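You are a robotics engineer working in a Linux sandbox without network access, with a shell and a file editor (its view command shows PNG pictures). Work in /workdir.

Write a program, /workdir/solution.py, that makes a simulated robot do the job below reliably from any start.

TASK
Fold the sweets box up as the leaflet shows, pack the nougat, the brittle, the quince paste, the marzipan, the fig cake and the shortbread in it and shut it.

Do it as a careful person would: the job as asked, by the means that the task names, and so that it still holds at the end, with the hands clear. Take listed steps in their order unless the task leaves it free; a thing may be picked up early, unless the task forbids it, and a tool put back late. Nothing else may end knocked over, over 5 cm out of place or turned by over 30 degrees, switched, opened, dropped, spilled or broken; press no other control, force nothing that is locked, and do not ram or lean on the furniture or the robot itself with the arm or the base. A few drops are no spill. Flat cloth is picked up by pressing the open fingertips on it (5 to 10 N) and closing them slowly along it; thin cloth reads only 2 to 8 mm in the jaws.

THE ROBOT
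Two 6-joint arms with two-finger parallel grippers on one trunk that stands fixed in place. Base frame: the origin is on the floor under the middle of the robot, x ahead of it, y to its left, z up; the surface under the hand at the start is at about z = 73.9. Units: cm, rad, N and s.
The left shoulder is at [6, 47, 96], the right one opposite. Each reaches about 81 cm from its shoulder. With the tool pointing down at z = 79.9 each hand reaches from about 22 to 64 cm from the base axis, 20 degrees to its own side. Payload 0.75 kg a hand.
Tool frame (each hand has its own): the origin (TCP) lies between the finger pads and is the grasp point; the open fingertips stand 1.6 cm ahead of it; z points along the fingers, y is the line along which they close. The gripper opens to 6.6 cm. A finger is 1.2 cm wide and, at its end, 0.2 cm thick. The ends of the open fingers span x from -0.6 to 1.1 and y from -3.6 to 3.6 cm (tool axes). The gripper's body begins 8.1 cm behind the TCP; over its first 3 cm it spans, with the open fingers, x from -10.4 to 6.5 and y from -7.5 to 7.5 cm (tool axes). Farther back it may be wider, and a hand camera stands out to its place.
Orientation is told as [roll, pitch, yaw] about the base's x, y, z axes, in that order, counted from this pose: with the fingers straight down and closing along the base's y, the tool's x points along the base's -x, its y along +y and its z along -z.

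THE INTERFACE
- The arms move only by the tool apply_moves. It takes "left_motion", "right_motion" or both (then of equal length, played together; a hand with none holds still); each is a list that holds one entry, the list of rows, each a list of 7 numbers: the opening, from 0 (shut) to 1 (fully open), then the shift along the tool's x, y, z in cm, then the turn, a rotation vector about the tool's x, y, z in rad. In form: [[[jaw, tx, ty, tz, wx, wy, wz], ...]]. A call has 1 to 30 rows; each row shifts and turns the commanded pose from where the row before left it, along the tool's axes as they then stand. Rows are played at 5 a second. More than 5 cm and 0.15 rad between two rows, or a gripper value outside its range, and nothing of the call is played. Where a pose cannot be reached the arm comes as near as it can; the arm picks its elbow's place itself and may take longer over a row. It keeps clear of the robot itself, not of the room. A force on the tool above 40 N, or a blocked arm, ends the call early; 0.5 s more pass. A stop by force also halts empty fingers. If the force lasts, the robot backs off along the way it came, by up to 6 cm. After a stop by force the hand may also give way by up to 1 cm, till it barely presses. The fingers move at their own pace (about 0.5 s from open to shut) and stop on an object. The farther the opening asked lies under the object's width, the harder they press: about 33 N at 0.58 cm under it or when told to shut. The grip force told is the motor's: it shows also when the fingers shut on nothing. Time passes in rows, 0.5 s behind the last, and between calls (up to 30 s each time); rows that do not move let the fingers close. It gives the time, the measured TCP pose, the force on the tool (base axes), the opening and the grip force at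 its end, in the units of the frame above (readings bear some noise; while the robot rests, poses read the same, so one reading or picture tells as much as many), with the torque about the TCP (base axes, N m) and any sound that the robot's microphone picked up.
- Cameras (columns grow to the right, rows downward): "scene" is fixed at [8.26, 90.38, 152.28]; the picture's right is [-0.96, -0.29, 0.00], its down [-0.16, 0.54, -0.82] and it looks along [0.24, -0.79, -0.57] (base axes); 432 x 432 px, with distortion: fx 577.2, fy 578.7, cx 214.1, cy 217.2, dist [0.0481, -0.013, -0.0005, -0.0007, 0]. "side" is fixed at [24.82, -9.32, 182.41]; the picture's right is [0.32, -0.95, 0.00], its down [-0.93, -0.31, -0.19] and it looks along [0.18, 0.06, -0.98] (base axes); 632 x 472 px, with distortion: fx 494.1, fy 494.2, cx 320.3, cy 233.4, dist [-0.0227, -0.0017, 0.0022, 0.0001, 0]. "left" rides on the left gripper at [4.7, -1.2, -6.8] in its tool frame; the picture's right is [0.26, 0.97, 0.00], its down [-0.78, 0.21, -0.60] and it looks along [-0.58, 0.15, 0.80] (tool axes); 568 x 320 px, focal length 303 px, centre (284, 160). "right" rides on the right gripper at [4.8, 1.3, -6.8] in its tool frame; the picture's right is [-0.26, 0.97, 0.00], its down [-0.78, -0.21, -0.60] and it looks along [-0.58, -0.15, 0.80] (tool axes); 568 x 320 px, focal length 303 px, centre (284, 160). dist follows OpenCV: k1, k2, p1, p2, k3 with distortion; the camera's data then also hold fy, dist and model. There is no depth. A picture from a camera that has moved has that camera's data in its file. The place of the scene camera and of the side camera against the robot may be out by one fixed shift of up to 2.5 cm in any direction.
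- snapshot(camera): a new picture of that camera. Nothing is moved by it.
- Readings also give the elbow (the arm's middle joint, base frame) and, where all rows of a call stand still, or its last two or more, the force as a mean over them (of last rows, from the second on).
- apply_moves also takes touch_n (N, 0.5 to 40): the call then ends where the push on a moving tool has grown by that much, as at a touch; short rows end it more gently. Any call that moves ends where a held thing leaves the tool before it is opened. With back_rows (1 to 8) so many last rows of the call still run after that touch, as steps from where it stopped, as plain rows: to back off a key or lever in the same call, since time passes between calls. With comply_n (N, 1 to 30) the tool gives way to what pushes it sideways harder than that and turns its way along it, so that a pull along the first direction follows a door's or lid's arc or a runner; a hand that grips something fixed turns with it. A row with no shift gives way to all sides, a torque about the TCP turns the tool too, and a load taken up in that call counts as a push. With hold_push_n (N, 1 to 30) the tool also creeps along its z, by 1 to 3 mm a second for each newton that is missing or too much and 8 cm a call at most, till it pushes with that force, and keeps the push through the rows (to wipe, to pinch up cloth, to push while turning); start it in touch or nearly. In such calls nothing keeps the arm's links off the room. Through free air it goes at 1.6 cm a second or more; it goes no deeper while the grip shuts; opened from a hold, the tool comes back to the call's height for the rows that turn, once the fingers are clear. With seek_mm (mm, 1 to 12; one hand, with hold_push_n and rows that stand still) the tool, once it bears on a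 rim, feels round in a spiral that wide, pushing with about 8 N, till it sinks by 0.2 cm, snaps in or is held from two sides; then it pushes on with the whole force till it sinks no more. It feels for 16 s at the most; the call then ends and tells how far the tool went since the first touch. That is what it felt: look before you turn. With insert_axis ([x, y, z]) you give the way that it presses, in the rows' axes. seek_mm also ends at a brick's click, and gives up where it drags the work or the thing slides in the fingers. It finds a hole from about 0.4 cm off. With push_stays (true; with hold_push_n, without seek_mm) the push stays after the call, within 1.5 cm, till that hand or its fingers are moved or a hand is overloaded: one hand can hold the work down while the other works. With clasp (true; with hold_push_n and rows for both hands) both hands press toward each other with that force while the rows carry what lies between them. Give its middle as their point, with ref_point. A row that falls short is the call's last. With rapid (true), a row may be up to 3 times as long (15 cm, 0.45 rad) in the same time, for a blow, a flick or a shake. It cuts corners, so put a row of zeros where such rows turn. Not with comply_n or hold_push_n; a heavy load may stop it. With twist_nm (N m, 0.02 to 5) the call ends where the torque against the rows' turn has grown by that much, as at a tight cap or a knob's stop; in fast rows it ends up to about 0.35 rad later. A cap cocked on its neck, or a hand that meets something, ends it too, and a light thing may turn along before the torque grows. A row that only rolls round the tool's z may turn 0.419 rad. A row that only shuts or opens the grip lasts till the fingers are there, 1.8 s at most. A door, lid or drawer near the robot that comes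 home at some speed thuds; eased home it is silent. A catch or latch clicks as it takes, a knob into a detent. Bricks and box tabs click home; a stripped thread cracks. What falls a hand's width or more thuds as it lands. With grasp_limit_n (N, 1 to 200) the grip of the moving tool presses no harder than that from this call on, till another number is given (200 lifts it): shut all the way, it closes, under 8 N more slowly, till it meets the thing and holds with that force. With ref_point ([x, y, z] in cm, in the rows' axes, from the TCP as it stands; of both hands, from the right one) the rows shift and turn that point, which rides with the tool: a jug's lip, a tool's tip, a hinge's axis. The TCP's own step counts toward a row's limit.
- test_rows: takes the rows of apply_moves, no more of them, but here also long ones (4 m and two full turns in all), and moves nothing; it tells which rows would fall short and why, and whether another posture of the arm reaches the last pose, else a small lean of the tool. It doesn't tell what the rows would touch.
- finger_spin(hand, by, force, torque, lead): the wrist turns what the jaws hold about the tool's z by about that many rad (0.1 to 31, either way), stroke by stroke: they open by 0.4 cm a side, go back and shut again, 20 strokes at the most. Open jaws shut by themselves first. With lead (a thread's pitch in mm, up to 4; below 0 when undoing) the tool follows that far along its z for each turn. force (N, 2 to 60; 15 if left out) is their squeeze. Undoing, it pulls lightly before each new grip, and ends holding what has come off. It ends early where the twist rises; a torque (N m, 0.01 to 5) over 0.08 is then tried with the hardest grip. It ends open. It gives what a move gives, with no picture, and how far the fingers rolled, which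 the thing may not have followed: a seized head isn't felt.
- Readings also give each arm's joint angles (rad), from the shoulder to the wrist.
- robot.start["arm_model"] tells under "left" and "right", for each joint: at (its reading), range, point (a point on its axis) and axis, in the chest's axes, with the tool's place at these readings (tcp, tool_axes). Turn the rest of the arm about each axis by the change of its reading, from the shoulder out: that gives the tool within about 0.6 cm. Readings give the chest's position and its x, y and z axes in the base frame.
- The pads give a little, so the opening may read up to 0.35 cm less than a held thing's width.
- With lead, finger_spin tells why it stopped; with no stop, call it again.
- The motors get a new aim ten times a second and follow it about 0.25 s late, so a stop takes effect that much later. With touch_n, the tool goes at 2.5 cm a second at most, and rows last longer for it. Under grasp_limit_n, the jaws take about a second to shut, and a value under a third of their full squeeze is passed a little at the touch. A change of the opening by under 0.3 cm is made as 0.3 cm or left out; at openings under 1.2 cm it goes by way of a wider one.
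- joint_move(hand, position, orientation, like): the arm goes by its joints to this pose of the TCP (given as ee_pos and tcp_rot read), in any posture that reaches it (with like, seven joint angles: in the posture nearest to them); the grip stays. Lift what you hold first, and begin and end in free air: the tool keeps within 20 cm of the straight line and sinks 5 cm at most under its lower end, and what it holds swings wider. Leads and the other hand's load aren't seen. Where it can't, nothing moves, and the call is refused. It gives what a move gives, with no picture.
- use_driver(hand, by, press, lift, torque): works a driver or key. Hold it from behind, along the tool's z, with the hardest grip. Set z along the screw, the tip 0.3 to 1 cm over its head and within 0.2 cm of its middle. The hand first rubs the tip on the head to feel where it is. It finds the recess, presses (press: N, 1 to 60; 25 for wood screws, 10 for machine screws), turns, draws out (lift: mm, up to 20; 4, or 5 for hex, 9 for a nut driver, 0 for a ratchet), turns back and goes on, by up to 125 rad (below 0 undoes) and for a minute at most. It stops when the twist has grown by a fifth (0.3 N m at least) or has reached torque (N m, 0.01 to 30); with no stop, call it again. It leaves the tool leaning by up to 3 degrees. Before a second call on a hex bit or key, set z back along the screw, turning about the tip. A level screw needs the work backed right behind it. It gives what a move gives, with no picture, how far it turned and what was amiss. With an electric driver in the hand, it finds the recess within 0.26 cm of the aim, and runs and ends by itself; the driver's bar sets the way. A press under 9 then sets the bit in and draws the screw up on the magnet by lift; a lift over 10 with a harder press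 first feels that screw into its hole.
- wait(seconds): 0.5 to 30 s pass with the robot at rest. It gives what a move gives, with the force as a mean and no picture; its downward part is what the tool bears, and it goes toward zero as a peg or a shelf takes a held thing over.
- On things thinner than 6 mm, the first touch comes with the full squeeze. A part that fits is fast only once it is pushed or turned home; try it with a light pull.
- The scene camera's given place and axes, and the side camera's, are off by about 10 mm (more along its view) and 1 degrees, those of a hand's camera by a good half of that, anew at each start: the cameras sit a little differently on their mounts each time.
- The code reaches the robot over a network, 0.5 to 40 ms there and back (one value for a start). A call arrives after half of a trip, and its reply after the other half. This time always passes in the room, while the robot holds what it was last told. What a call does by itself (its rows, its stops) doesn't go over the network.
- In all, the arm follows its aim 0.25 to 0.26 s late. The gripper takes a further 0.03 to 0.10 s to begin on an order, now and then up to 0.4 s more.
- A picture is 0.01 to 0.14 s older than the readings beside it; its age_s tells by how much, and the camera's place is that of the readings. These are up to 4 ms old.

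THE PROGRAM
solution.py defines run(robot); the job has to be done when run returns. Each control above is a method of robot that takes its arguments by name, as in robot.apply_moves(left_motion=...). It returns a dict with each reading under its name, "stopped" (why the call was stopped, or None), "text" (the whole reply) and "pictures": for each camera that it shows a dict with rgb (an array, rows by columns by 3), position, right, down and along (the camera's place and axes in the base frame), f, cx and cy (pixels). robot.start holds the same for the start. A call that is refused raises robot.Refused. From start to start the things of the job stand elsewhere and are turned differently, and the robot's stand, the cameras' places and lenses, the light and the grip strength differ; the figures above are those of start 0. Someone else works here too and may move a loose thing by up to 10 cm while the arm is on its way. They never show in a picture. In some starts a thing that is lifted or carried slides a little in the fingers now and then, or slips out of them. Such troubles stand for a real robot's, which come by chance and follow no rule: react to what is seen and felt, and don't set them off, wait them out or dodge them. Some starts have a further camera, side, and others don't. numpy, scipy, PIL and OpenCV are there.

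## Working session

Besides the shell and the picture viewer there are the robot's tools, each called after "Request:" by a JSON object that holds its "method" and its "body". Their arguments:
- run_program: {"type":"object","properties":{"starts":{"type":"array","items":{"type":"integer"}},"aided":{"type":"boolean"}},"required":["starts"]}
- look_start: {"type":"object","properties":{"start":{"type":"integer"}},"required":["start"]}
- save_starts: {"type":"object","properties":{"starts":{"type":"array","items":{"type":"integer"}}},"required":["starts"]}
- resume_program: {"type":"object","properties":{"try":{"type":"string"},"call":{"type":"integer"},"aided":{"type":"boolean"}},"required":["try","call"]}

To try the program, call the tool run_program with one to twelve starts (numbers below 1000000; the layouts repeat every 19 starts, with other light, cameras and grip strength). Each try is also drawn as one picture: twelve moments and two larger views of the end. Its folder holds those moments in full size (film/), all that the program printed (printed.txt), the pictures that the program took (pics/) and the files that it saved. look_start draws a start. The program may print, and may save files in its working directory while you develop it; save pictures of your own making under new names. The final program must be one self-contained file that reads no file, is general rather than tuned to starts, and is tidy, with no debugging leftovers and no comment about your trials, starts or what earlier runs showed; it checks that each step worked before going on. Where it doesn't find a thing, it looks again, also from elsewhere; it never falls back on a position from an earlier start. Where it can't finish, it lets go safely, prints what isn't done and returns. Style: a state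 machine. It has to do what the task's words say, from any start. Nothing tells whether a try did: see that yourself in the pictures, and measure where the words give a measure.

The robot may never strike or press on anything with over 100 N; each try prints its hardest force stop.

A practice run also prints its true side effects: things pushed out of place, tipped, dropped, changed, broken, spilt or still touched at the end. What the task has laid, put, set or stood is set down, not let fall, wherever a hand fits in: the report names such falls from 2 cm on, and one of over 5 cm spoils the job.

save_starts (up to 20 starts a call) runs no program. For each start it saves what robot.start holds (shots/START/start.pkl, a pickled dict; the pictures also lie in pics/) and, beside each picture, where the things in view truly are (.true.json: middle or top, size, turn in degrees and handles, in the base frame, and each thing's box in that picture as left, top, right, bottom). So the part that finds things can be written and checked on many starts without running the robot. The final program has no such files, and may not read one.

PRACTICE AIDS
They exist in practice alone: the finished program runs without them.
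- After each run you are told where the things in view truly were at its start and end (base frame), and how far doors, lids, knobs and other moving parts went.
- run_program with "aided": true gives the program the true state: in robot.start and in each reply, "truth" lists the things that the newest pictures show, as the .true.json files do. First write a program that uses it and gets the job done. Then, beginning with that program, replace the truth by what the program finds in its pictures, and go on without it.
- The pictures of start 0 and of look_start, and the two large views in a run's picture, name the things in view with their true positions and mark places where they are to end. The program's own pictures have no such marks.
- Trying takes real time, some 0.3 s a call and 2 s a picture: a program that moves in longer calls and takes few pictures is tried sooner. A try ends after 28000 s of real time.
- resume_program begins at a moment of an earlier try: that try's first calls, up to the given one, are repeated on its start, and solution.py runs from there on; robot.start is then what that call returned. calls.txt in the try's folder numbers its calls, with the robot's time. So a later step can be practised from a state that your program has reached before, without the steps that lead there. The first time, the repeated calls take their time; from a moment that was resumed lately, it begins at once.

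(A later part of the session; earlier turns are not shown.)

```bash
cd /workdir; cat dev/m.py
```

```text
import numpy as np, pickle, builtins
from scipy.spatial.transform import Rotation as Rot
np.set_printoptions(precision=2,suppress=True,linewidth=200,legacy='1.25')
A=np.array; rad=np.radians; deg=np.degrees; norm=np.linalg.norm
R0=np.diag([-1.,1,-1]); UP=A([0,0,1.]); TZ=73.9; IDX=[0,1,3,4,5,6]
TIP=A([0.33,0,1.51]); BAND=rad([.05,.65,.35,.22,.22,.25]); STIFF=A([50,300,250,9,40,10.])
CAL={17:dict(right=[.44,.01,.09,-.68,-.43,1.92],left=[-1.11,1.33,-1.95,-.05,3.81,0]),14:dict(right=[.8,-.36,.89,-1.07,-1.79,-.52],left=[1.55,.72,-.93,-3.84,-.06,1.49])}
def dbg(*a):
    with open('dbg.txt','a') as f: print(*a,file=f)
def Rof(rpy): return Rot.from_euler('xyz',rpy).as_matrix()@R0
def rv(w):
    t=np.sqrt(w[0]**2+w[1]**2+w[2]**2)
    if t<1e-12: return np.eye(3)
    x,y,z=w[0]/t,w[1]/t,w[2]/t; K=A([[0,-z,y],[z,0,-x],[-y,x,0]]); return np.eye(3)+np.sin(t)*K+(1-np.cos(t))*K@K
def lg(R): return Rot.from_matrix(R).as_rotvec()
def unit(v): v=A(v,float); return v/norm(v)
def frame(z,y):
    z=unit(z); y=A(y,float); y=unit(y-z*(y@z)); return np.column_stack([np.cross(y,z),y,z])
def Rz(a): return rv([0,0,a])
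def lean(d,t,y): return frame(unit(d)*np.sin(rad(t))-UP*np.cos(rad(t)),y)
def cs(a): return np.cos(rad(a)),np.sin(rad(a))
BODY=A([[x,y,z] for x,y in ((-10.4,-2.5),(-10.4,2.5),(6.5,-2.5),(6.5,2.5),(-2,7.5),(2,7.5),(-2,-7.5),(2,-7.5)) for z in (-9.7,-12.7)])
class Unreach(Exception): pass
class Arm:
    def __init__(s,m,chest=(0,0,96)):
        s.q0=A(m['at'])[IDX]; s.pt=A(m['point'])[IDX]+chest; s.ax=A([unit(a) for a in A(m['axis'])[IDX]]); s.rng=A(m['range'])[IDX]
        s.p0=A(m['tcp'])+chest; U,_,V=np.linalg.svd(A(m['tool_axes']).T); s.R0=U@V
    def fk(s,q):
        R=np.eye(3); t=np.zeros(3); ax=[]; pt=[]
        for a,p,d in zip(s.ax,s.pt,q-s.q0):
            ax.append(R@a); pt.append(R@p+t); Q=rv(a*d); t=t+R@(p-Q@p); R=R@Q
        p=R@s.p0+t; ax=A(ax); pt=A(pt)
        return p,R@s.R0,np.vstack([np.cross(ax,p-pt).T,ax.T])
    def ik(s,p,R,q,calm=0):
        q=A(q,float); W=A([3,3,3,20,20,20]); q3=q[3]; D=np.diag([0,0,0,calm,0,0])
        for i in range(30):
            a,Q,J=s.fk(q); e=np.r_[p-a,lg(R@Q.T)]*W; J=J*W[:,None]
            d=np.linalg.solve(J.T@J+0.3*np.eye(6)+D,J.T@e+D[3]*(q3-q[3]))
            n=np.clip(q+d*min(1,0.5/(np.abs(d).max()+1e-9)),s.rng[:,0],s.rng[:,1]); d=n-q; q=n
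            if np.abs(d).max()<3e-5: break
        return q,norm(e[:3])/3+max(0,norm(e[3:])-(1.5 if abs(q[4])<.4 else .3)*(calm>0))
class Hand:
    def __init__(s,bot,name,off):
        s.bot=bot; s.h=name; s.arm=Arm(bot.model[name]); s.off=rad(off); s.jaw=min(6.6,bot.last[name+'_opening']); s.anchor()
    def q(s):
        r=s.bot.last; return s.arm.ik(A(r[s.h+'_ee_pos']),Rof(r[s.h+'_tcp_rot']),A(r[s.h+'_joint angles'])[IDX])[0]
    def at(s,q): p,R,_=s.arm.fk(q+s.off); return p+R@TIP,R
    def pose(s): return s.at(s.q())
    def force(s): return A(s.bot.last[s.h+'_force'])
    def torque(s): return A(s.bot.last[s.h+'_torque'])
    def opening(s): return s.bot.last[s.h+'_opening']
    def anchor(s):
        s.qd=s.q(); s.qc=s.qd.copy(); s.lag=np.zeros(6); s.bias=getattr(s,'bias',np.zeros(6)); s.p,s.R=s.at(s.qd); s.f=np.zeros(3); s.m=np.zeros(3)
    def solve(s,p,R,q,calm=5):
        q,e=s.arm.ik(p-R@TIP,R,q+s.off,calm); return q-s.off,e
    def posture(s,p,R):
        a=s.arm; d=p-21.6*R[:,2]-a.pt[1]; q=a.q0.copy(); q[:]=np.arctan2(d[1],d[0]),.4,1.3,0,0,0
        for i in range(20):
            t,Q,J=a.fk(q); J=(J[:3]+np.cross(J[3:].T,-20*Q[:,2]).T)[:,:3]; e=p-R@TIP-20*R[:,2]-(t-20*Q[:,2])
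            dq=np.linalg.solve(J.T@J+4*np.eye(3),J.T@e); q[:3]=np.clip(q[:3]+np.clip(dq,-.4,.4),a.rng[:3,0],a.rng[:3,1])
        _,Q,J=a.fk(q); X,Y=J[3:,3],J[3:,4]; F=np.column_stack([X,Y,np.cross(X,Y)])
        q[3:]=Rot.from_matrix(F.T@R@Q.T@F).as_euler('XYX')*[1,1,np.sign(X@J[3:,5])]
        if abs(q[3])>2.2: q[3:]=q[3]-np.pi*np.sign(q[3]),-q[4],q[5]-np.pi*np.sign(q[5])
        if abs(q[4])<.1: q[3:]=0,q[4]*np.cos(q[3]),(q[5]+q[3]*np.sign(X@J[3:,5])+np.pi)%(2*np.pi)-np.pi
        return s.solve(A(p,float),R,q-s.off,5*(abs(q[4])<.1))
    def room(s,q):
        p,R=s.at(q); P=p+BODY@R.T; return min(np.maximum(P[:,0]-18,P[:,2]-83).min(),P[:,2].min()-TZ)
    def margin(s,way):
        p,R=way[0]['p'],way[0]['R']; q,e=s.posture(p,R); m=.5; spin=0
        for w in way:
            d=lg(R.T@w['R']); n=int(norm(d)/.25)+1
            for t in np.arange(1,n+1)/n:
                if e>.1: return -10-e
                q3=q[3]; q,e=s.solve(p+t*(w['p']-p),R@rv(t*d),q); spin+=abs(q[3]-q3); m=min(m,(q-s.arm.rng[:,0]).min(),(s.arm.rng[:,1]-q).min(),.2*s.room(q))
            p,R=w['p'],w['R']
        return m-.15*spin if e<.1 else -10-e
    def row(s,qc,big):
        a,Ra,_=s.arm.fk(s.qc); b,Rb,_=s.arm.fk(qc); s.qc=qc; d=Ra.T@(b-a); w=lg(Ra.T@Rb)
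        n=int(max(1,np.ceil(norm(d)/4.9/big),np.ceil(norm(w)/0.149/big)))
        return [[float(x) for x in (np.clip(s.jaw/6.6,0,1),*(rv(-w*i/n)@d/n),*(w/n))] for i in range(n)]
    def plan(s,way,step=3,turn=0.14,big=1):
        rows=[]
        for w_ in way:
            p=A(w_.get('p',s.p),float); R=w_.get('R',s.R); f=A(w_.get('f',s.f),float); jaw=w_.get('jaw',s.jaw); w=lg(s.R.T@R); j0=s.jaw; m=A(w_.get('m',0*f if 'f' in w_ else s.m),float)
            n=int(max(w_.get('n',1),np.ceil(norm(p-s.p)/step-1e-6),np.ceil(norm(w)/turn-1e-6)))
            for t in np.arange(1,n+1)/n:
                q,e=s.solve(s.p+t*(p-s.p),s.R@rv(w*t),s.qd)
                if e>0.1: raise Unreach(f'{s.h} {s.p+t*(p-s.p)} {e:.2f} {deg(q)}')
                s.lag=np.clip(s.lag+4*(q-s.qd),-BAND,BAND); s.qd=q; J=s.arm.fk(q)[2]; s.jaw=j0+t*(jaw-j0) if w_.get('ramp') else jaw
                F=s.f+t*(f-s.f); M=s.m+t*(m-s.m)+np.cross(s.R@rv(w*t)@TIP,F)/100
                rows+=s.row(q+s.lag+s.bias+w_.get('dq',0)+(J[:3].T@F/100+J[3:].T@M)/STIFF,big)
            s.p,s.R,s.f,s.m=p,R,f,m
        return rows
    def path(s,way,step=3,turn=0.14,tag='',**k):
        rows=s.plan(way,step,turn,3 if k.get('rapid') else 1)
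        for i in range(0,len(rows),30):
            s.bot.last=r=s.bot.r.apply_moves(**{s.h+'_motion':[rows[i:i+30]]},**k)
            if r['stopped']: break
        s.report(tag)
        if r['stopped']: s.anchor()
        return r
    def report(s,tag):
        p,R=s.pose(); r=s.bot.last
        dbg(f"{r['time_s']:5.1f} {s.h[0]} {tag}",p.round(1),'e',(p-s.p).round(1),deg(lg(R@s.R.T)).round(1),'F',s.force().round(0),round(r[('left','right')[s.h=='left']+'_force'][2]),'j',s.opening(),r[s.h+'_finger_force'],*[l for l in r['text'].split('\n') if not l.startswith(('left','right','chest','time_s')) and 'so far' not in l])
    def tau(s):
        J=s.arm.fk(s.q())[2]; return J[:3].T@s.force()/100+J[3:].T@s.torque()
    def joints(s,qs,tag='',**k):
        s.bot.last=r=s.bot.r.apply_moves(**{s.h+'_motion':[sum((s.row(q,1) for q in qs),[])]},**k); s.report(tag)
        if r['stopped']: s.anchor()
        return r
    def go(s,tag='',**w): return s.path([w],tag=tag)
    def trim(s,n=2,tol=0.1):
        for i in range(n):
            p,R=s.pose()
            if norm(p-s.p)<tol and norm(lg(R@s.R.T))<0.007: break
            if norm(p-s.p)>2.5: raise Unreach(f'{s.h} fell short {p} {s.p}')
            e=s.qd-s.q(); s.lag=np.where(np.abs(e)>0.001,np.sign(e)*BAND,s.lag); s.bias=np.clip(s.bias+0.8*e,-.04,.04); s.path([{}],tag='trim')
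    def jump(s,p,R,**_):
        q,e=s.posture(p,R)
        if e>.1: raise Unreach(f'jump {s.h} {p} {e:.2f} {deg(q)}')
        s.lag=np.clip(4*(q-s.qd),-BAND,BAND); s.qc=q+s.bias+s.lag; a,Q,_=s.arm.fk(s.qc)
        s.bot.last=s.bot.r.joint_move(hand=s.h,position=[float(x) for x in a],orientation=[float(x) for x in Rot.from_matrix(Q@R0).as_euler('xyz')],like=[float(x) for x in np.insert(s.qc,2,0)])
        s.qd=q; s.p,s.R,s.f,s.m=A(p,float),R,np.zeros(3),np.zeros(3); s.report('jump')
        if s.bot.last['stopped']: raise Unreach('jump stopped')
    def rise(s,z=10,**k):
        s.path([dict(p=s.p+max(0,TZ+z-s.p[2])*UP,f=0*UP,**k)],grasp_limit_n=200)
    def hover(s,w,jaw,z=10):
        if s.p[2]<TZ+z-1 or abs(jaw-s.jaw)>.1: s.rise(z,jaw=jaw)
        s.jump(w['p']*[1,1,0]+(TZ+z)*UP,w['R'])
PIV={'right side':(-10.15,-.15),'left side':(10.15,-.15),'front wall':(0,10.15),'back wall':(0,-10.15)}
class Bot:
    def __init__(s,robot,start):
        s.r=robot; s.last=robot.start; s.log=[]; s.truth={}
        s.model=pickle.load(open(f'/workdir/shots/{start}/start.pkl','rb'))['arm_model']
        s.L=Hand(s,'left',CAL[start]['left']); s.R=Hand(s,'right',CAL[start]['right'])
    def snap(s,c,tag=''):
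        r=s.r.snapshot(camera=c); T={t['name'].replace('sweets box ',''):t for t in r.get('truth',[])}; s.truth.update(T); s.seen=T; s.when={**getattr(s,'when',{}),**{n:s.last['time_s'] for n in T}}
        s.log.append(dict(tag=tag,cam=c,pic=r['pictures'][c],read={k:v for k,v in s.last.items() if k not in('pictures','text')},truth=T))
        b=T.get('sweets box')
        if b:
            a=rad(b['yaw']-180); ax=[t['axis'] for n,t in T.items() if n in('front wall','wall top','inner wall')]
            if 'lid' in T and abs(T['lid']['now'])<3 and abs(T.get('back wall',{}).get('now',0))<3: d=A(b['centre'])-T['lid']['centre']; a=np.arctan2(-d[0],d[1])
            s.B=Rz(a); s.c=A([*b['centre'][:2],TZ])
        dbg('     snap',len(s.log)-1,c,tag,s.state())
    def state(s):
        b=s.truth.get('sweets box',{}); return f"{b.get('centre')} {b.get('yaw')} {b.get('tilt')} "+' '.join(''.join(w[0] for w in n.split())+f"={t['now']:.0f}"+'?'*(s.when[n]<s.last['time_s']-.3) for n,t in s.truth.items() if abs(t.get('now',0))>0.7)
    def ang(s,name,cam='right'):
        for c in (cam,'scene','left'):
            s.snap(c,name)
            if name in s.seen: break
        return s.truth.get(name,{}).get('now')
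    def both(s,wl,wr,tag='',**k):
        L,R=[],[]
        for a,b in zip(wl,wr):
            L+=s.L.plan([a]); R+=s.R.plan([b])
            for rows,h in ((L,s.L),(R,s.R)): rows+=[[h.jaw/6.6]+[0.]*6]*(max(len(L),len(R))-len(rows))
        for i in range(0,len(L),30):
            s.last=r=s.r.apply_moves(left_motion=[L[i:i+30]],right_motion=[R[i:i+30]],**k)
            if r['stopped']: break
        for h in (s.L,s.R):
            h.report(tag)
            if r['stopped']: h.anchor()
        return r
    def W(s,u,v,z): return s.c+s.B@A([u,v,z])
    def save(s): pickle.dump(dict(snaps=s.log,model=s.model),open('log.pkl','wb'))
```

```bash
cd /workdir; cat dev/job.py
```

```text
from m import *
SH=np.eye(6)[1]; O=np.zeros(3)
def loc(b,p): return (b.B.T@(p-b.c)).round(1)
def yawof(B): return deg(np.arctan2(B[1,0],B[0,0]))
def park(h):
    h.rise(14); s=1 if h.h=='left' else -1; h.jump(A([33,s*(22 if s>0 else 48),TZ+18]),R0)
class Blade:
    def __init__(s,h,P,lam=50):
        s.h=h; s.P=unit(P); s.n=s.P*cs(lam)[0]+UP*cs(lam)[1]; s.z=0
        s.R=min((lean(s.P,lam,s.n*sg) for sg in (1,-1)),key=lambda R:R[0,0])
    def at(s,t,f=O,**k):
        r=-3.47*s.n; return dict(p=A(t,float)-r,R=s.R,f=f,m=np.cross(r,f)/100,**k)
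    def tip(s): p,R=s.h.pose(); return p-3.47*R[:,1]*np.sign(R[:,1]@s.n)
    def near(s,t,z=1.5):
        h=s.h
        if norm(lg(h.R.T@s.R))>.6 or norm(s.tip()-t)>12: h.hover(s.at(t),6.6,z=9)
        h.path([s.at(t+z*UP,jaw=6.6)]); h.trim()
    def land(s,t,down=2):
        s.h.path([s.at(t,n=2),s.at(t,-down*UP,n=2)]); s.z=s.tip()[2]-TZ
def place(b,goal,yaw,P=12):
    L,R=b.L,b.R; K=Blade(L,Rz(rad(25))@[0,-1,0],40); y0=yawof(b.B); G=A([*goal,TZ]); pl,pr=A([0,12.6,.3]),A([0,-22,.3])
    pos=lambda t,q:b.c+t*(G-b.c)+Rz(rad(y0+t*(yaw-y0)))@q
    RR=lean([1,0,0],0,[0,1,0]); L.hover(K.at(pos(0,pl)),6.6); R.hover(dict(p=pos(0,pr),R=RR),0)
    b.both([K.at(pos(0,pl)+2*UP)],[dict(p=pos(0,pr)+2*UP)]); L.trim(); R.trim()
    n=int(max(norm(pos(1,q)-pos(0,q)) for q in (pl,pr))/1.5)+2
    def way(q,mk):
        fr=.42*P*unit(pos(1,q)-pos(0,q))
        return [mk(pos(0,q),0*UP,n=2),mk(pos(0,q),-P*UP,n=2)]+[mk(pos(t,q),fr-P*UP) for t in np.arange(n+1)/n]+[mk(pos(1,q),fr-P*UP,n=2),mk(pos(1,q),-P*UP),mk(pos(1,q),0*UP,n=2),mk(pos(1,q)+9*UP,0*UP)]
    b.both(way(pl,K.at),way(pr,lambda p,f,**k:dict(p=p,f=f,**k))); L.go(p=L.p+[0,10,2]); b.snap('scene'); b.snap('right'); print('place',b.state())
def press(h,p,P,**k):
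    h.path([dict(p=p,n=2,**k),dict(f=-.5*P*UP,n=2)]); h.path([dict(f=-np.clip(1.5*P+4-h.force()[2],.5*P,1.4*P)*UP,n=2)])
def pin(b,u,v,P=15,tilt=20):
    h=b.R; R=lean(b.B[:,1],tilt,b.B[:,0]); R=min((R,R@Rz(np.pi)),key=lambda R:abs(h.posture(b.W(u,v,.3),R)[0][5])); p=b.W(u,v,.3+.5*cs(tilt)[1])
    h.hover(dict(p=p,R=R),6.6); h.go(p=p+4*UP); h.trim(); press(h,p,P)
def stop(b,K,E):
    d=K.P; K.near(E-d); K.land(E-d,3); K.h.path([K.at(E+.2*d,-4*UP+2*d,n=3)])
def flift(b,K,E,w,nm,N=6,top=32,down=2):
    h=K.h; d=K.P; K.near(E-1.2*d); K.land(E-1.2*d,down)
    h.path([K.at(E+.2*d,-down*UP+2*d,n=3),K.at(E+.2*d,-down*UP+4*d,n=2)]); T=K.tip(); T-=d*max(0,(T-E)@d-.4)
    h.path([K.at(T,-down*UP+N*d,n=2)]+[K.at(T+w*(1-cs(a)[0])*d+w*cs(a)[1]*UP,N*(1-a/120)*(d*cs(a)[0]-UP*cs(a)[1])) for a in np.linspace(0,top,7)]+[{}])
    t=K.tip()-T; a=b.ang(nm,h.h); p=K.tip()
    h.path([K.at(p-.5*d,n=3),K.at(E-1.5*d+(p[2]-TZ)*UP,n=2)]); r=b.ang(nm,h.h)
    print(nm,'T',round((T-E)@d,2),round(T[2]-TZ,2),'tip',round(t@d,2),round(t[2],2),'a',a,'rest',r); return r
class Fold:
    def __init__(s,b,name,H,D,w,h=None,tau=0):
        s.b=b; s.h=h or b.R; s.name=name; s.Hl,s.Dl=H,D; s.w=w; s.tau=tau; s.set(b.c,b.B)
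        s.sg=1; s.sg=1 if abs(s.h.posture(**s.at(90,2))[0][5])<np.pi/2 else -1
    def set(s,c,B): s.H=c+B@A([*s.Hl,.15]); s.D=B@A([*s.Dl,0]); return s
    def at(s,a,r,side=0,off=O,**k):
        w=-s.D*cs(a)[0]+UP*cs(a)[1]; n=s.D*cs(a)[1]+UP*cs(a)[0]
        return dict(p=s.H+r*w+side*n+off,R=frame(-w,n*s.sg)@rv([0,rad(s.tau)*s.sg,0]),**k)
def erect(b,F,P=10):
    h=F.h; I=.7*F.D+.15*UP; out=[]; at=lambda rho,o,**k:F.at(90+rho,0,-o/2-.08,I,jaw=o,**k); w=at(0,6.6)
    h.hover(w,6.6); h.go(p=w['p']+4*UP); h.trim(); press(h,w['p'],P)
    h.path([at(0,5.8),at(0,5.1),at(6,5.1),at(12,4.8),at(18,4.8),at(24,4.5),{}],grasp_limit_n=200); out.append((h.opening(),b.ang(F.name),round(h.force()[2])))
    h.path([at(24,o) for o in (4,3.5,3,2.5,2,1.5)]+[dict(f=O,n=2),F.at(110,2.6,n=3)]); out.append((h.opening(),b.ang(F.name)))
    print('erect',*out)
def roll(b,F,top=147,hold=10,r=2.6,end=88):
    h=F.h; out=[]; ax=np.cross(UP,F.D)
    h.path([F.at(110,r,jaw=0,n=3)]); out.append((h.opening(),b.ang(F.name)))
    rr=h.path([F.at(a,r,f=-2*UP,m=ax*.4) for a in np.linspace(115,top,7)]); out.append((h.opening(),b.ang(F.name),round(h.force()[2]),rr['stopped']))
    b.last=b.r.wait(seconds=hold); out.append(b.ang(F.name))
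    h.path([F.at(a,r,f=O) for a in np.linspace(top-7,end,8)]); out.append(b.ang(F.name)); print('roll',F.name,*out,b.state())
def release(b,h,jaw=4,z=9):
    for i in range(3):
        if not h.path([dict(jaw=jaw,n=3),dict(p=h.p+max(0,TZ+z-h.p[2])*UP)])['stopped']: break
def carry(b,F,goal,yaw,r=2.6):
    c0,y0=b.c.copy(),yawof(b.B); G=A([*goal,TZ]); n=int(norm(G-c0)/1.5+abs(yaw-y0)/4)+2
    F.h.path([F.set(c0+t*(G-c0),Rz(rad(y0+t*(yaw-y0)))).at(88,r,off=.4*UP) for t in np.arange(n+1)/n]); F.h.trim(1); b.snap(F.h.h); print('carry',b.state())
def prop_ear(b,sd):
    nm=('right','left')[sd>0]+' back ear'; V=b.B[:,1]; KL=Blade(b.L,-V,48); stop(b,KL,b.W(sd*13,15.77,0)); K=Blade(b.R,V,22)
    for i in range(3):
        if flift(b,K,b.W(sd*12.5,-15.45,0),5.6,nm)>4: break
    else: raise Unreach('ear')
    z=K.z; K=Blade(b.R,V,42); W=lambda v,h:b.W(sd*12.8,v,z+h); K.near(W(-16.5,0)); K.land(W(-16.5,0),1)
    b.R.path([K.at(W(-14.5,.1),1.5*V,n=2),K.at(W(-12.2,.3),V,n=3),K.at(W(-12.2,.5))]); E=KL.tip()
    b.both([KL.at(E+1.2*V,-UP,n=2),{}],[{},K.at(W(-11.8,2.8),n=3)]); b.snap('left'); print('prop',b.truth['sweets box']['foot_top_z'],b.state())
    b.L.path([KL.at(E-3.4*V,-UP-V,n=4)]); b.R.path([K.at(W(-13,.5),n=2),K.at(W(-17.5,.7),n=3),K.at(W(-18,6))]); return KL
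def sweep(b,K,sd,top=60):
    h=b.L; V=b.B[:,1]; nm=('right','left')[sd>0]+' side'; U=sd*13.6; out=[]; pin(b,sd*2.5,4); b.snap('left'); c,B=b.c+K.z*UP,b.B; W=lambda *p:c+B@p; out.append(loc(b,K.tip()))
    h.path([K.at(W(U,v,0),-d*UP-f*V) for v,f,d in ((11,1,2),(10,3,2),(8.8,4,0))],step=1); out.append((loc(b,K.tip()),b.ang(nm,'left')))
    for rng in ((10,40),(50,top)):
        h.path([K.at(W(sd*(10.15+3.6*cs(a)[0]+.5*cs(a)[1]),8.6,3.6*cs(a)[1]-.6*cs(a)[0]),-2*V+min(7,.2*a)*(UP*cs(a)[0]-.6*sd*B[:,0]*cs(a)[1]),dq=-.01*SH) for a in np.arange(rng[0],rng[1]+1,10)]); out.append((loc(b,K.tip()),h.force().round(),b.ang(nm,'left')))
    h.path([K.at(W(sd*15.5,9,1.5),n=4),K.at(W(sd*15.5,18,5)),K.at(W(sd*14,24,10))]); a=b.ang(nm,'left'); print(nm,*out,'->',a,b.state()); b.R.rise(9); b.snap('right'); return a
def wall(b,sd): return Fold(b,('right','left')[sd>0]+' side',(sd*10.15,-3),(-sd,0),4.9)
def prop_wall(b,F,K,E,lift=6):
    d=K.P; K.near(E-1.5*d); K.land(E-1.5*d,1); F.h.path([F.at(88,2.6,off=lift*UP,n=4)]); b.snap('left'); print('lifted',b.truth['sweets box'],b.state())
    K.h.path([K.at(E+3.2*d+K.z*UP,d-UP,n=4)]); F.h.path([F.at(88,2.6,off=.5*UP,n=4)]); release(b,F.h); b.snap('right')
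def raise_ear(b,sd):
    nm=('right','left')[sd>0]+' back ear'; V=b.B[:,1]; KL=Blade(b.L,-V,48); stop(b,KL,b.W(sd*13,15.77,0)); K=Blade(b.R,V,22)
    for i in range(3):
        if flift(b,K,b.W(sd*12.5,-15.45,0),5.6,nm)>4: break
    else: raise Unreach('ear')
    W=lambda v,h:b.W(sd*12.5,v,K.z+h)
    b.R.path([K.at(W(-16.7,.1),n=3),K.at(W(-16.7,0),-UP,n=2),K.at(W(-14.5,.1),1.5*V,n=2),K.at(W(-12.2,.6),2*V,n=2),K.at(W(-10.9,2.6),3*V,n=3),K.at(W(-10,3.5),3*V,n=2),{}]); a=b.ang(nm)
    b.both([KL.at(KL.tip()+2*V+UP,n=2),KL.at(KL.tip()+8*V+9*UP)],[K.at(W(-15,4)),K.at(W(-17,7))]); r=b.ang(nm); print('scoop',a,r,b.state()); return r
def spanner(b,sd,eps,top=60,hold=2):
    h=b.R; U,V=b.B[:,0],b.B[:,1]; H=b.W(sd*10.15,0,.15); nm=('right','left')[sd>0]+' side'; out=[]
    def at(a,e,s,sg,**k):
        Q=rv(-sd*V*rad(a)); d=-V*cs(e)[0]+UP*cs(e)[1]
        return dict(p=H+Q@(sd*2.5*U-9.85*V+s*d),R=Q@frame(-d,sg*U),**k)
    e=min(eps+10,75); sg=1 if at(0,e,1,1)['R'][2,0]>0 else -1; e1=max((80,85,90,95,100),key=lambda x:h.margin([at(a,x,1,sg) for a in range(0,top+1,10)])-.002*x)
    h.path([at(0,e,7.5,sg,jaw=6.6),at(0,e,4,sg)]); h.trim(); h.path([at(0,e,1.1,sg,n=2),dict(jaw=0,n=3)]); out.append((h.opening(),b.ang(nm),b.state()))
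    ax=-sd*V; h.path([at(0,e1,1.1,sg)]+[at(a,e1,1.1,sg,f=-2*UP,m=ax*.3*a/top) for a in np.linspace(7,top,8)]+[dict(n=5*hold)]); out.append((h.opening(),b.ang(nm),b.state()))
    h.path([at(a,e1,1.1,sg,f=O) for a in np.linspace(top-7,22,5)]); out.append(b.ang(nm))
    for i in range(2): h.path([dict(jaw=6.6,n=2),at(22,e1-10,7,sg)])
    r=b.ang(nm); print('spanner',e1,*out,r,b.state()); return r
def lpin(b,u,v,P=8,lam=42):
    K=Blade(b.L,-b.B[:,1],lam); t=b.W(u,v,.3); K.near(t,2.5); b.L.path([K.at(t,n=2),K.at(t,-P*UP,n=3)]); return K
def unpin(b):
    b.L.path([dict(f=O,n=2),dict(p=b.L.p+[0,6,9])])
class Ear:
    def __init__(s,b,sd,fb):
        s.b=b; s.sd=sd; s.fb=fb; s.U,s.V=b.B[:,0],b.B[:,1]; s.H=b.W(sd*10.15,fb*9.85,.15); s.sg=1
        s.side=('right','left')[sd>0]+' side'; s.name=('right ','left ')[sd>0]+('back','front')[fb>0]+' ear'
    def at(s,a,e,r,d,tau=None,twist=0,**k):
        w=s.sd*s.U*cs(a)[0]+UP*cs(a)[1]; n=-s.sd*s.U*cs(a)[1]+UP*cs(a)[0]; E=s.fb*s.V*cs(e)[0]+n*cs(e)[1]; N=n*cs(e+twist)[0]-s.fb*s.V*cs(e+twist)[1]
        if tau is None: tau=deg(np.arctan2(E[2],w[2]))
        return dict(p=s.H+r*w+d*E,R=frame(-w*cs(tau)[0]-E*cs(tau)[1],s.sg*N),**k)
    def choose(s,h,way):
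        m=[]
        for s.sg in (1,-1): m.append(h.margin(way()))
        s.sg=(1,-1)[int(np.argmax(m))]; dbg('margins',m)
def overfold(b,sd,a0,e0,top=142,hold=8):
    h=b.R; E=Ear(b,sd,-1); out=[]; t0=deg(np.arctan2(cs(a0)[0]*cs(e0)[1],cs(a0)[1])); r,d=1.4,3.0; ax=-sd*E.V
    flat=lambda:[E.at(a0+t*(88-a0),e0*(1-t),r,d,t0*(1-t),twist=-12*t) for t in np.arange(1,5)/4]
    over=lambda:[E.at(a,0,r,d,0,twist=-12*(a<115),f=-(2+6*(a-90)/50)*UP,m=ax*.4*(a-70)/70) for a in np.linspace(97,top,7)]
    turn=lambda:[E.at(88,e,2.4,3.6,0) for e in np.linspace(20,160,8)]
    E.choose(h,lambda:[E.at(a0,e0,r,d)]+flat()+over()+turn())
    w=E.at(a0,e0,r,d); back=lambda x,**k:dict(p=w['p']-x*w['R'][:,2],R=w['R'],**k)
    h.rise(11,jaw=3.5); h.jump(**back(8)); h.path([back(5)]); h.trim(); h.path([back(0,n=3),dict(jaw=0,n=3)],grasp_limit_n=200); out.append((h.opening(),b.ang(E.name),b.ang(E.side)))
    h.path(flat()); out.append((h.opening(),b.ang(E.name),b.ang(E.side)))
    rr=h.path(over()); out.append((h.opening(),b.ang(E.name),b.ang(E.side),round(h.force()[2]),rr['stopped']))
    b.last=b.r.wait(seconds=hold)
    h.path([E.at(a,0,r,d,0,f=O) for a in np.linspace(top-7,88,8)]); h.path([dict(jaw=1.5)]); h.path([E.at(88,0,2.4,3.6,0,jaw=1.5),dict(jaw=0,n=2)]); out.append((h.opening(),b.ang(E.name),b.ang(E.side)))
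    h.path(turn()+[dict(n=5)]); out.append((h.opening(),b.ang(E.name),b.ang(E.side)))
    h.path([E.at(88,e,2.4,3.6,0) for e in np.linspace(150,85,4)]); release(b,h,2.5); b.snap('right'); print('overfold',*out,b.state())
def turn_ear(b,sd,fb,a0,e0=0):
    h=b.R; E=Ear(b,sd,fb); out=[]
    turn=lambda:[E.at(a0,e,2.4,3.6,0) for e in np.linspace(e0,160,9)]
    E.choose(h,turn); h.rise(11,jaw=3.5); h.jump(**E.at(a0,e0,10,3.6,0)); h.path([E.at(a0,e0,7,3.6,0)]); h.trim(); h.path([E.at(a0,e0,2.4,3.6,0,n=3),dict(jaw=0,n=3)],grasp_limit_n=200); out.append((h.opening(),b.ang(E.name)))
    h.path(turn()+[dict(n=5)]); out.append((h.opening(),b.ang(E.name),b.ang(E.side)))
    h.path([E.at(a0,e,2.4,3.6,0) for e in np.linspace(150,85,4)]); release(b,h,2.5); b.snap('right'); print('turn',*out,b.state())
def lift_ear(b,sd,pin,N=6,top=32,lam=12):
    h=b.R; nm=('right','left')[sd>0]+' back ear'; V=b.B[:,1]; K=Blade(h,V,lam); w=5.6
    for i in range(3):
        E=b.W(sd*12.7,-15.45,0); d=unit((pin-E)*[1,1,0]); d=d/(d@V)
        K.near(E-.65*V); K.land(E-.65*V,1); z=(K.z+.05)*UP
        h.path([K.at(E-.65*V+z),K.at(E+.5*V+z,n=3),K.at(E+.5*V+z,2*d,n=2)]); T=K.tip()
        h.path([K.at(T,N*d,n=2)]+[K.at(T+w*(1-cs(a)[0])*V+w*cs(a)[1]*UP,N*(1-a/120)*(d*cs(a)[0]-UP*cs(a)[1])) for a in np.linspace(0,top,7)]+[{}])
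        t=K.tip()-T; a=b.ang(nm); p=K.tip()
        h.path([K.at(p-.5*V,n=3),K.at(E-1.5*V+(p[2]-TZ)*UP,n=2)]); r=b.ang(nm)
        print(nm,'T',round((T-E)@V,2),round(K.z,2),round(T[2]-TZ,2),'tip',round(t@V,2),round(t[2],2),'a',a,'rest',r)
        if r>6: break
    else: raise Unreach('ear')
    K=Blade(h,V,22); W=lambda v,z:b.W(sd*12.7,v,z)
    h.path([K.at(W(-16.7,.8),n=3),K.at(W(-16.6,.45),n=2)]); h.trim(1); h.path([K.at(W(-14.8,.45),n=2),K.at(W(-12.2,1.3),V,n=2),K.at(W(-10.9,3),1.5*V,n=3),K.at(W(-9.6,3.5),1.5*V,n=2),{}]); a=b.ang(nm)
    h.path([K.at(W(-15,4)),K.at(W(-17,7))]); r=b.ang(nm); print('scoop',a,r,b.state())
    if r<35: raise Unreach('scoop')
    return r
def erect2(b,F,P=9):
    h=F.h; I=.7*F.D+.15*UP; out=[]; at=lambda rho,o,**k:F.at(90+rho,0,-o/2-.08,I,jaw=o,**k); w=at(0,6.6)
    h.hover(w,6.6); h.go(p=w['p']+4*UP); h.trim(); press(h,w['p'],P)
    h.path([at(0,5.8),at(0,5.1),at(6,5.1),at(12,4.8),at(18,4.8),at(24,4.5)]+[at(24-3*i,o) for i,o in enumerate((4,3.5,3,2.5,2))]+[dict(f=O,n=2),F.at(96,1.2,n=2),dict(jaw=0,n=10)],grasp_limit_n=200); out.append((h.opening(),b.ang(F.name)))
    release(b,h,5); r=b.ang(F.name); print('erect',*out,r,b.state()); return r
def move(b,sd,goal,yaw,a=82):
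    F=wall(b,sd); h=b.R; h.hover(F.at(a,2),4); h.path([F.at(a,7)]); h.trim(); h.path([F.at(a,2,n=3),dict(jaw=0,n=3)]); carry(b,F,goal,yaw,2); release(b,h); b.snap('right')
def chain(f,S,s):
    e=lambda a:A(cs(a)); return A([10.15,.15])+4.9*e(f)+.6*e(f+S/2)+s*e(f+S)-.15*e(f+S+90),e(f+S+90)
def rpin(b,u,v,P=14,tilt=28):
    h=b.R; R=lean(b.B[:,1],tilt,b.B[:,0]); R=R if R[:,0]@b.B[:,1]>0 else R@Rz(np.pi); p=b.W(u,v,.3+.5*cs(tilt)[1])
    h.hover(dict(p=p,R=R),0,12); h.go(p=p+4*UP); h.trim(); press(h,p,P)
def enter(b,sd,goal,yaw,u=-3):
    F=Fold(b,'',(sd*10.15,1),(-sd,0),4.9); h=b.R; h.hover(F.at(85,2),4); h.path([F.at(85,7)]); h.trim(); h.path([F.at(85,2,n=3),dict(jaw=0,n=3)]); carry(b,F,goal,yaw,2)
    V=b.B[:,1]; K=Blade(b.L,-V,48); K.near(b.W(u,23.5,0),3); h.path([F.at(88,2,off=5.5*UP,n=4)]); b.snap('left'); print('lifted',[(n,b.seen[n]['centre']) for n in ('sweets box','inner wall') if n in b.seen])
    b.L.path([K.at(b.W(u,22,1.6)),K.at(b.W(u,18,1.6),n=3)]); h.path([F.at(88,2,off=1*UP,n=4)]); release(b,h); b.snap('right'); print('enter',b.state()); return K
def curl(b,K,u=-3):
    h=b.L; V=b.B[:,1]; way=[]
    for f in (15,25,35,45,55,65,73,73,73):
        (v,z),(nv,nz)=chain(f,12,3.0); way.append(K.at(b.W(u,v,z),(2+f/60)*(nv*V+nz*UP)))
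    h.path(way); b.snap('left'); print('curl',loc(b,K.tip()),h.force().round(),b.state())
    h.path([K.at(b.W(u,16,7),n=3),K.at(b.W(u,21,7),n=2),K.at(b.W(u,27,13))]); b.snap('left'); print('curl',b.state())
def crease(b,f0,goal,yaw,top=146,low=14):
    h=b.R; c,B=b.c.copy(),b.B.copy(); sg=1
    def at(fw,psi,s=1.4,pose=None,**k):
        c_,B_=pose or (c,B); V=B_[:,1]; (v,z),_=chain(fw,psi-fw,s); d=V*cs(psi)[0]+UP*cs(psi)[1]; n=-V*cs(psi)[1]+UP*cs(psi)[0]
        return dict(p=c_+B_@[0,v,z]+.15*n,R=frame(-d,sg*n),**k)
    U=B[:,0]; rollw=lambda:[at(f0,a,m=U*.25,f=-3*UP) for a in np.linspace(70,top,10)]+[at(f,top,m=U*.35,f=-9*UP) for f in np.linspace(f0,low,3)]
    m=[]
    for sg in (1,-1): m.append(h.margin([at(f0,62)]+rollw()))
    sg=(1,-1)[int(np.argmax(m))]; dbg('margins',m)
    w=at(f0,f0+2); R=at(f0,62)['R']; h.rise(14,jaw=4.5); h.jump(w['p']-6.5*R[:,2],R); h.trim(); h.path([dict(p=w['p'],n=3),dict(jaw=0,n=4)],grasp_limit_n=200); b.snap('right'); print('grip',h.opening(),b.state())
    h.path(rollw()+[dict(n=20)]); b.snap('right'); print('rolled',h.opening(),h.force().round(),b.state())
    h.path([at(f,a,f=O) for f,a in zip(np.linspace(low,30,6),np.linspace(top-5,100,6))]); y0=yawof(B); G=A([*goal,TZ]); b.snap('right'); print('back',b.state())
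    h.path([at(30,100,pose=(c+t*(G-c),Rz(rad(y0+t*(yaw-y0))))) for t in np.arange(1,9)/8]); h.trim(1); release(b,h,3,12); b.snap('right'); print('creased',b.state())
def fork(b,u=-3):
    h=b.L; V=b.B[:,1]; c,B=b.c.copy(),b.B.copy()
    def at(v,z,lam,o,fv=0,fz=0,**k):
        K=Blade(h,-V,lam); f=fv*V+fz*UP; r=o/2*K.n
        return dict(p=c+B@[u,v,z]-r,R=K.R,jaw=o,f=f,m=np.cross(r,f)/100,**k)
    h.path([at(19,10,35,4.8),at(18,6.8,35,4.8)]); h.trim()
    for way in ([at(13,7,35,4.8,n=3),at(10.5,7.2,35,4.8,-2,-1,n=2),at(9.3,7,35,4.8,-2,-2,n=2)],[at(7.4,6.6,32,4.6,-4,-3,n=3)],[at(7,5.5,25,4.5,-3,-5,n=3)],[at(7.1,3.8,12,3.9,0,-7,n=3)],[at(7.4,2,2,3.3,0,-7,n=3)],[at(7.9,1.3,0,2.7,0,-3,n=2),at(8.6,1.2,0,1.9,0,-1,n=2),at(9.4,1.2,0,.9,0,-1,n=2),dict(jaw=0,n=5)]):
        r=h.path(way,grasp_limit_n=200); b.snap('left'); b.snap('right'); print('fork',loc(b,h.pose()[0]),h.force().round(),h.opening(),b.last['left_finger_force'],b.state(),r['stopped'],[l for l in r['text'].split('\n') if 'sound' in l or 'click' in l])
    b.snap('scene'); release(b,h,4,10); b.snap('left'); print('released',b.state())
def sounds(r): return [l for l in r['text'].split('\n') if not l.startswith(('left','right','chest','time_s')) and 'so far' not in l]
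def fork(b,u=-3):
    h=b.L; V=b.B[:,1]; c,B=b.c.copy(),b.B.copy()
    def at(v,z,lam,o,fv=0,fz=0,**k):
        K=Blade(h,-V,lam); f=fv*V+fz*UP; r=(o/2+.1)*K.n
        return dict(p=c+B@[u,v,z]+r,R=K.R,jaw=o,f=f,m=np.cross(r,fz*UP)/100-np.cross(r,fv*V)/100,ramp=1,**k)
    h.path([at(19,9,44,6.6),at(18,3.4,44,6.6)]); h.trim()
    for way in ([at(13,3.4,44,6.6,n=3),at(10.8,4,44,6.6,-4,n=4)],[at(10.7,4,44,4.2,-3,-1,n=4)],[at(10.6,3.9,22,3.7,0,-8,n=4)],[at(10.5,3.2,8,3.6,1,-12,n=4)],[at(10.5,1,0,3.5,1,-12,n=4)],[at(10.5,1,0,2,0,-5,n=3),at(10.4,1,0,.9,0,-2,n=3),dict(jaw=0,n=5)]):
        r=h.path(way,grasp_limit_n=200); b.snap('left'); b.snap('right'); print('fork',loc(b,h.pose()[0]),h.force().round(),h.opening(),b.last['left_finger_force'],b.state(),r['stopped'],sounds(r))
    b.snap('scene'); release(b,h,4,10); b.snap('left'); print('released',b.state())
class Blade(Blade):
    def __init__(s,h,P,lam=50,o=6.6): super().__init__(h,P,lam); s.o=o; s.r=o/2+.17
    def at(s,t,f=O,**k):
        r=-s.r*s.n; return dict(p=A(t,float)-r,R=s.R,f=f,m=np.cross(r,f)/100,**k)
    def tip(s): p,R=s.h.pose(); return p-s.r*R[:,1]*np.sign(R[:,1]@s.n)
    def near(s,t,z=1.5):
        h=s.h
        if norm(lg(h.R.T@s.R))>.6 or norm(s.tip()-t)>12: h.hover(s.at(t),s.o,z=9)
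        h.path([s.at(t+z*UP,jaw=s.o)]); h.trim()
def lpin(b,u,v,P=12,lam=42):
    K=Blade(b.L,-b.B[:,1],lam,0); t=b.W(u,v,.3); K.near(t,2.5); b.L.path([K.at(t,n=2),K.at(t,-P*UP,n=3)]); return t
def overfold(b,sd,a0,e0,top=140,hold=5):
    h=b.R; E=Ear(b,sd,-1); out=[]; t0=deg(np.arctan2(cs(a0)[0]*cs(e0)[1],cs(a0)[1])); r,d=1.4,3.0; ax=-sd*E.V
    see=lambda t:out.append((t,h.opening(),round(h.force()[2]),b.ang(E.name),b.ang(E.side)))
    flat=lambda:[E.at(a0+t*(88-a0),e0*(1-t),r,d,t0*(1-t),twist=-12*t) for t in np.arange(1,5)/4]
    over=lambda r,d,top:[E.at(a,0,r,d,0,twist=-12*(a<115),f=-(2+6*(a-90)/50)*UP,m=ax*.4*(a-70)/70) for a in np.linspace(97,top,6)]
    turn=lambda:[E.at(90,e,2.4,3.6,0) for e in np.linspace(20,160,8)]
    E.choose(h,lambda:[E.at(a0,e0,r,d)]+flat()+over(r,d,top)+turn())
    w=E.at(a0,e0,r,d); back=lambda x,**k:dict(p=w['p']-x*w['R'][:,2],R=w['R'],**k)
    h.rise(11,jaw=3.5); h.jump(**back(8)); h.path([back(5)]); h.trim(); h.path([back(0,n=3),dict(jaw=0,n=3)],grasp_limit_n=200); see('grip')
    h.path(flat()+over(r,d,top-6)); see('over')
    h.path([E.at(a,0,r,d,0,f=O) for a in np.linspace(top-14,80,6)]); h.path([dict(jaw=1.5)]); h.path([E.at(80,0,3.1,2.4,0,jaw=1.5,n=2),dict(jaw=0,n=2)]); see('regrip')
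    h.path(over(3.1,2.4,top)); see('over'); R=h.R
    h.path([dict(E.at(a,0,3.1,2.4,0),R=R,f=-F*UP) for a,F in ((150,12),(158,16),(165,20),(165,20))]); see('press')
    b.last=b.r.wait(seconds=hold); see('held')
    h.path([dict(E.at(148,0,3.1,2.4,0),R=R,f=-5*UP,n=2)]+[E.at(a,0,3.1,2.4,0,f=O) for a in np.linspace(top-7,90,7)]); see('back'); h.path([dict(jaw=2)]); h.path([E.at(90,0,2.4,3.6,0,jaw=2,n=2),dict(jaw=0,n=2)]); see('regrip')
    h.path(turn()+[dict(n=5)]); see('turn')
    h.path([E.at(90,e,2.4,3.6,0) for e in np.linspace(150,85,4)]); release(b,h,2.5); b.snap('right'); print('overfold',*out,b.state())
def side(b,sd):
    nm=('right','left')[sd>0]; t=lpin(b,sd*7,18.5); e=lift_ear(b,sd,t); a=spanner(b,sd,e); overfold(b,sd,a,b.ang(nm+' back ear')); turn_ear(b,sd,1,b.ang(nm+' side')); unpin(b)
def fork(b,u=-3):
    h=b.L; V=b.B[:,1]; c,B=b.c.copy(),b.B.copy()
    def at(v,z,lam,o,fv=0,fz=0,**k):
        K=Blade(h,-V,lam); f=fv*V+fz*UP; r=(o/2+.1)*K.n
        return dict(p=c+B@[u,v,z]+r,R=K.R,jaw=o,f=f,m=np.cross(r,fz*UP)/100-np.cross(r,fv*V)/100,ramp=1,**k)
    def tips():
        p,R=h.pose(); n=R[:,1]*np.sign(-R[:,1]@V)*(h.opening()/2+.1); return (B.T@(p+n-c))[1:],(B.T@(p-n-c))[1:]
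    def run(way):
        r=h.path(way,grasp_limit_n=200); b.snap('left'); b.snap('scene'); t=b.truth
        print('up,low',*A(tips()).round(1),h.force().round()[1:],h.opening(),b.last['left_finger_force'],*[''.join(w[0] for w in n.split())+f"={t[n]['now']:.0f}"+'?'*(b.when[n]<b.last['time_s']-.3) for n in ('front wall','wall top','inner wall','right side','left side','right front ear','left front ear')],[s[:60] for s in sounds(r)])
    h.path([at(19,9,44,6.6),at(18,3.4,44,6.6)]); h.trim()
    run([at(13,3.4,44,6.6,n=3),at(10.6,4,44,6.6,-4,n=4)]); run([at(10.6,4,44,4.2,-3,-1,n=4)]); run([at(10.7,4.4,20,3.7,-1,-5,n=4)])
    lam=20
    for P in (9,12,15,15,18,18,18,18):
        up,low=tips(); z=up[1]; slope=deg(np.arcsin(np.clip((5.8-z)/3,0,.9))); o=max(2.6,.6+3.1*cs(slope)[0]); lam=max(lam-5,3)
        run([at(10.7,max(1,z-.3-o*cs(lam)[1]),lam,o,0,-P,n=3)])
        if z<1.8: break
    if tips()[0][1]<2.5:
        run([at(10.5,1,0,2,0,-5,n=3)]); run([at(10.4,1,0,.9,0,-2,n=3),dict(jaw=0,n=5)])
    b.snap('scene'); release(b,h,4,10); b.snap('left'); print('released',b.state())
def fstate(b,r=None):
    b.snap('left'); b.snap('right'); t=b.truth
    print(*[f"{h.h[0]} {loc(b,h.pose()[0])} {h.force().round()}" for h in (b.L,b.R)],b.L.opening(),*[''.join(w[0] for w in n.split())+f"={t[n]['now']:.0f}"+'?'*(b.when[n]<b.last['time_s']-.3) for n in ('front wall','wall top','inner wall','right side','left side','right front ear','left front ear') if n in t],[s[:80] for s in sounds(r)] if r else '')
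def thumb(b,u=6,v=11.2,lam=58):
    h=b.R; V=b.B[:,1]; K=Blade(h,V,lam,0); t=b.W(u,v,5.2)
    K.R=max((K.R,K.R@Rz(np.pi)),key=lambda R:h.margin([dict(p=t,R=R)])-R[0,0]*.2); dbg('x',K.R[:,0])
    h.jump(**K.at(t+4*UP-3*V)); h.path([K.at(t+1.8*UP)]); h.trim(); fstate(b,h.path([K.at(t,n=3),K.at(t,-4*UP,n=2)]))
    for P in (12,20,27): fstate(b,h.path([K.at(t,-P*UP,n=3)]))
    return K,t
```

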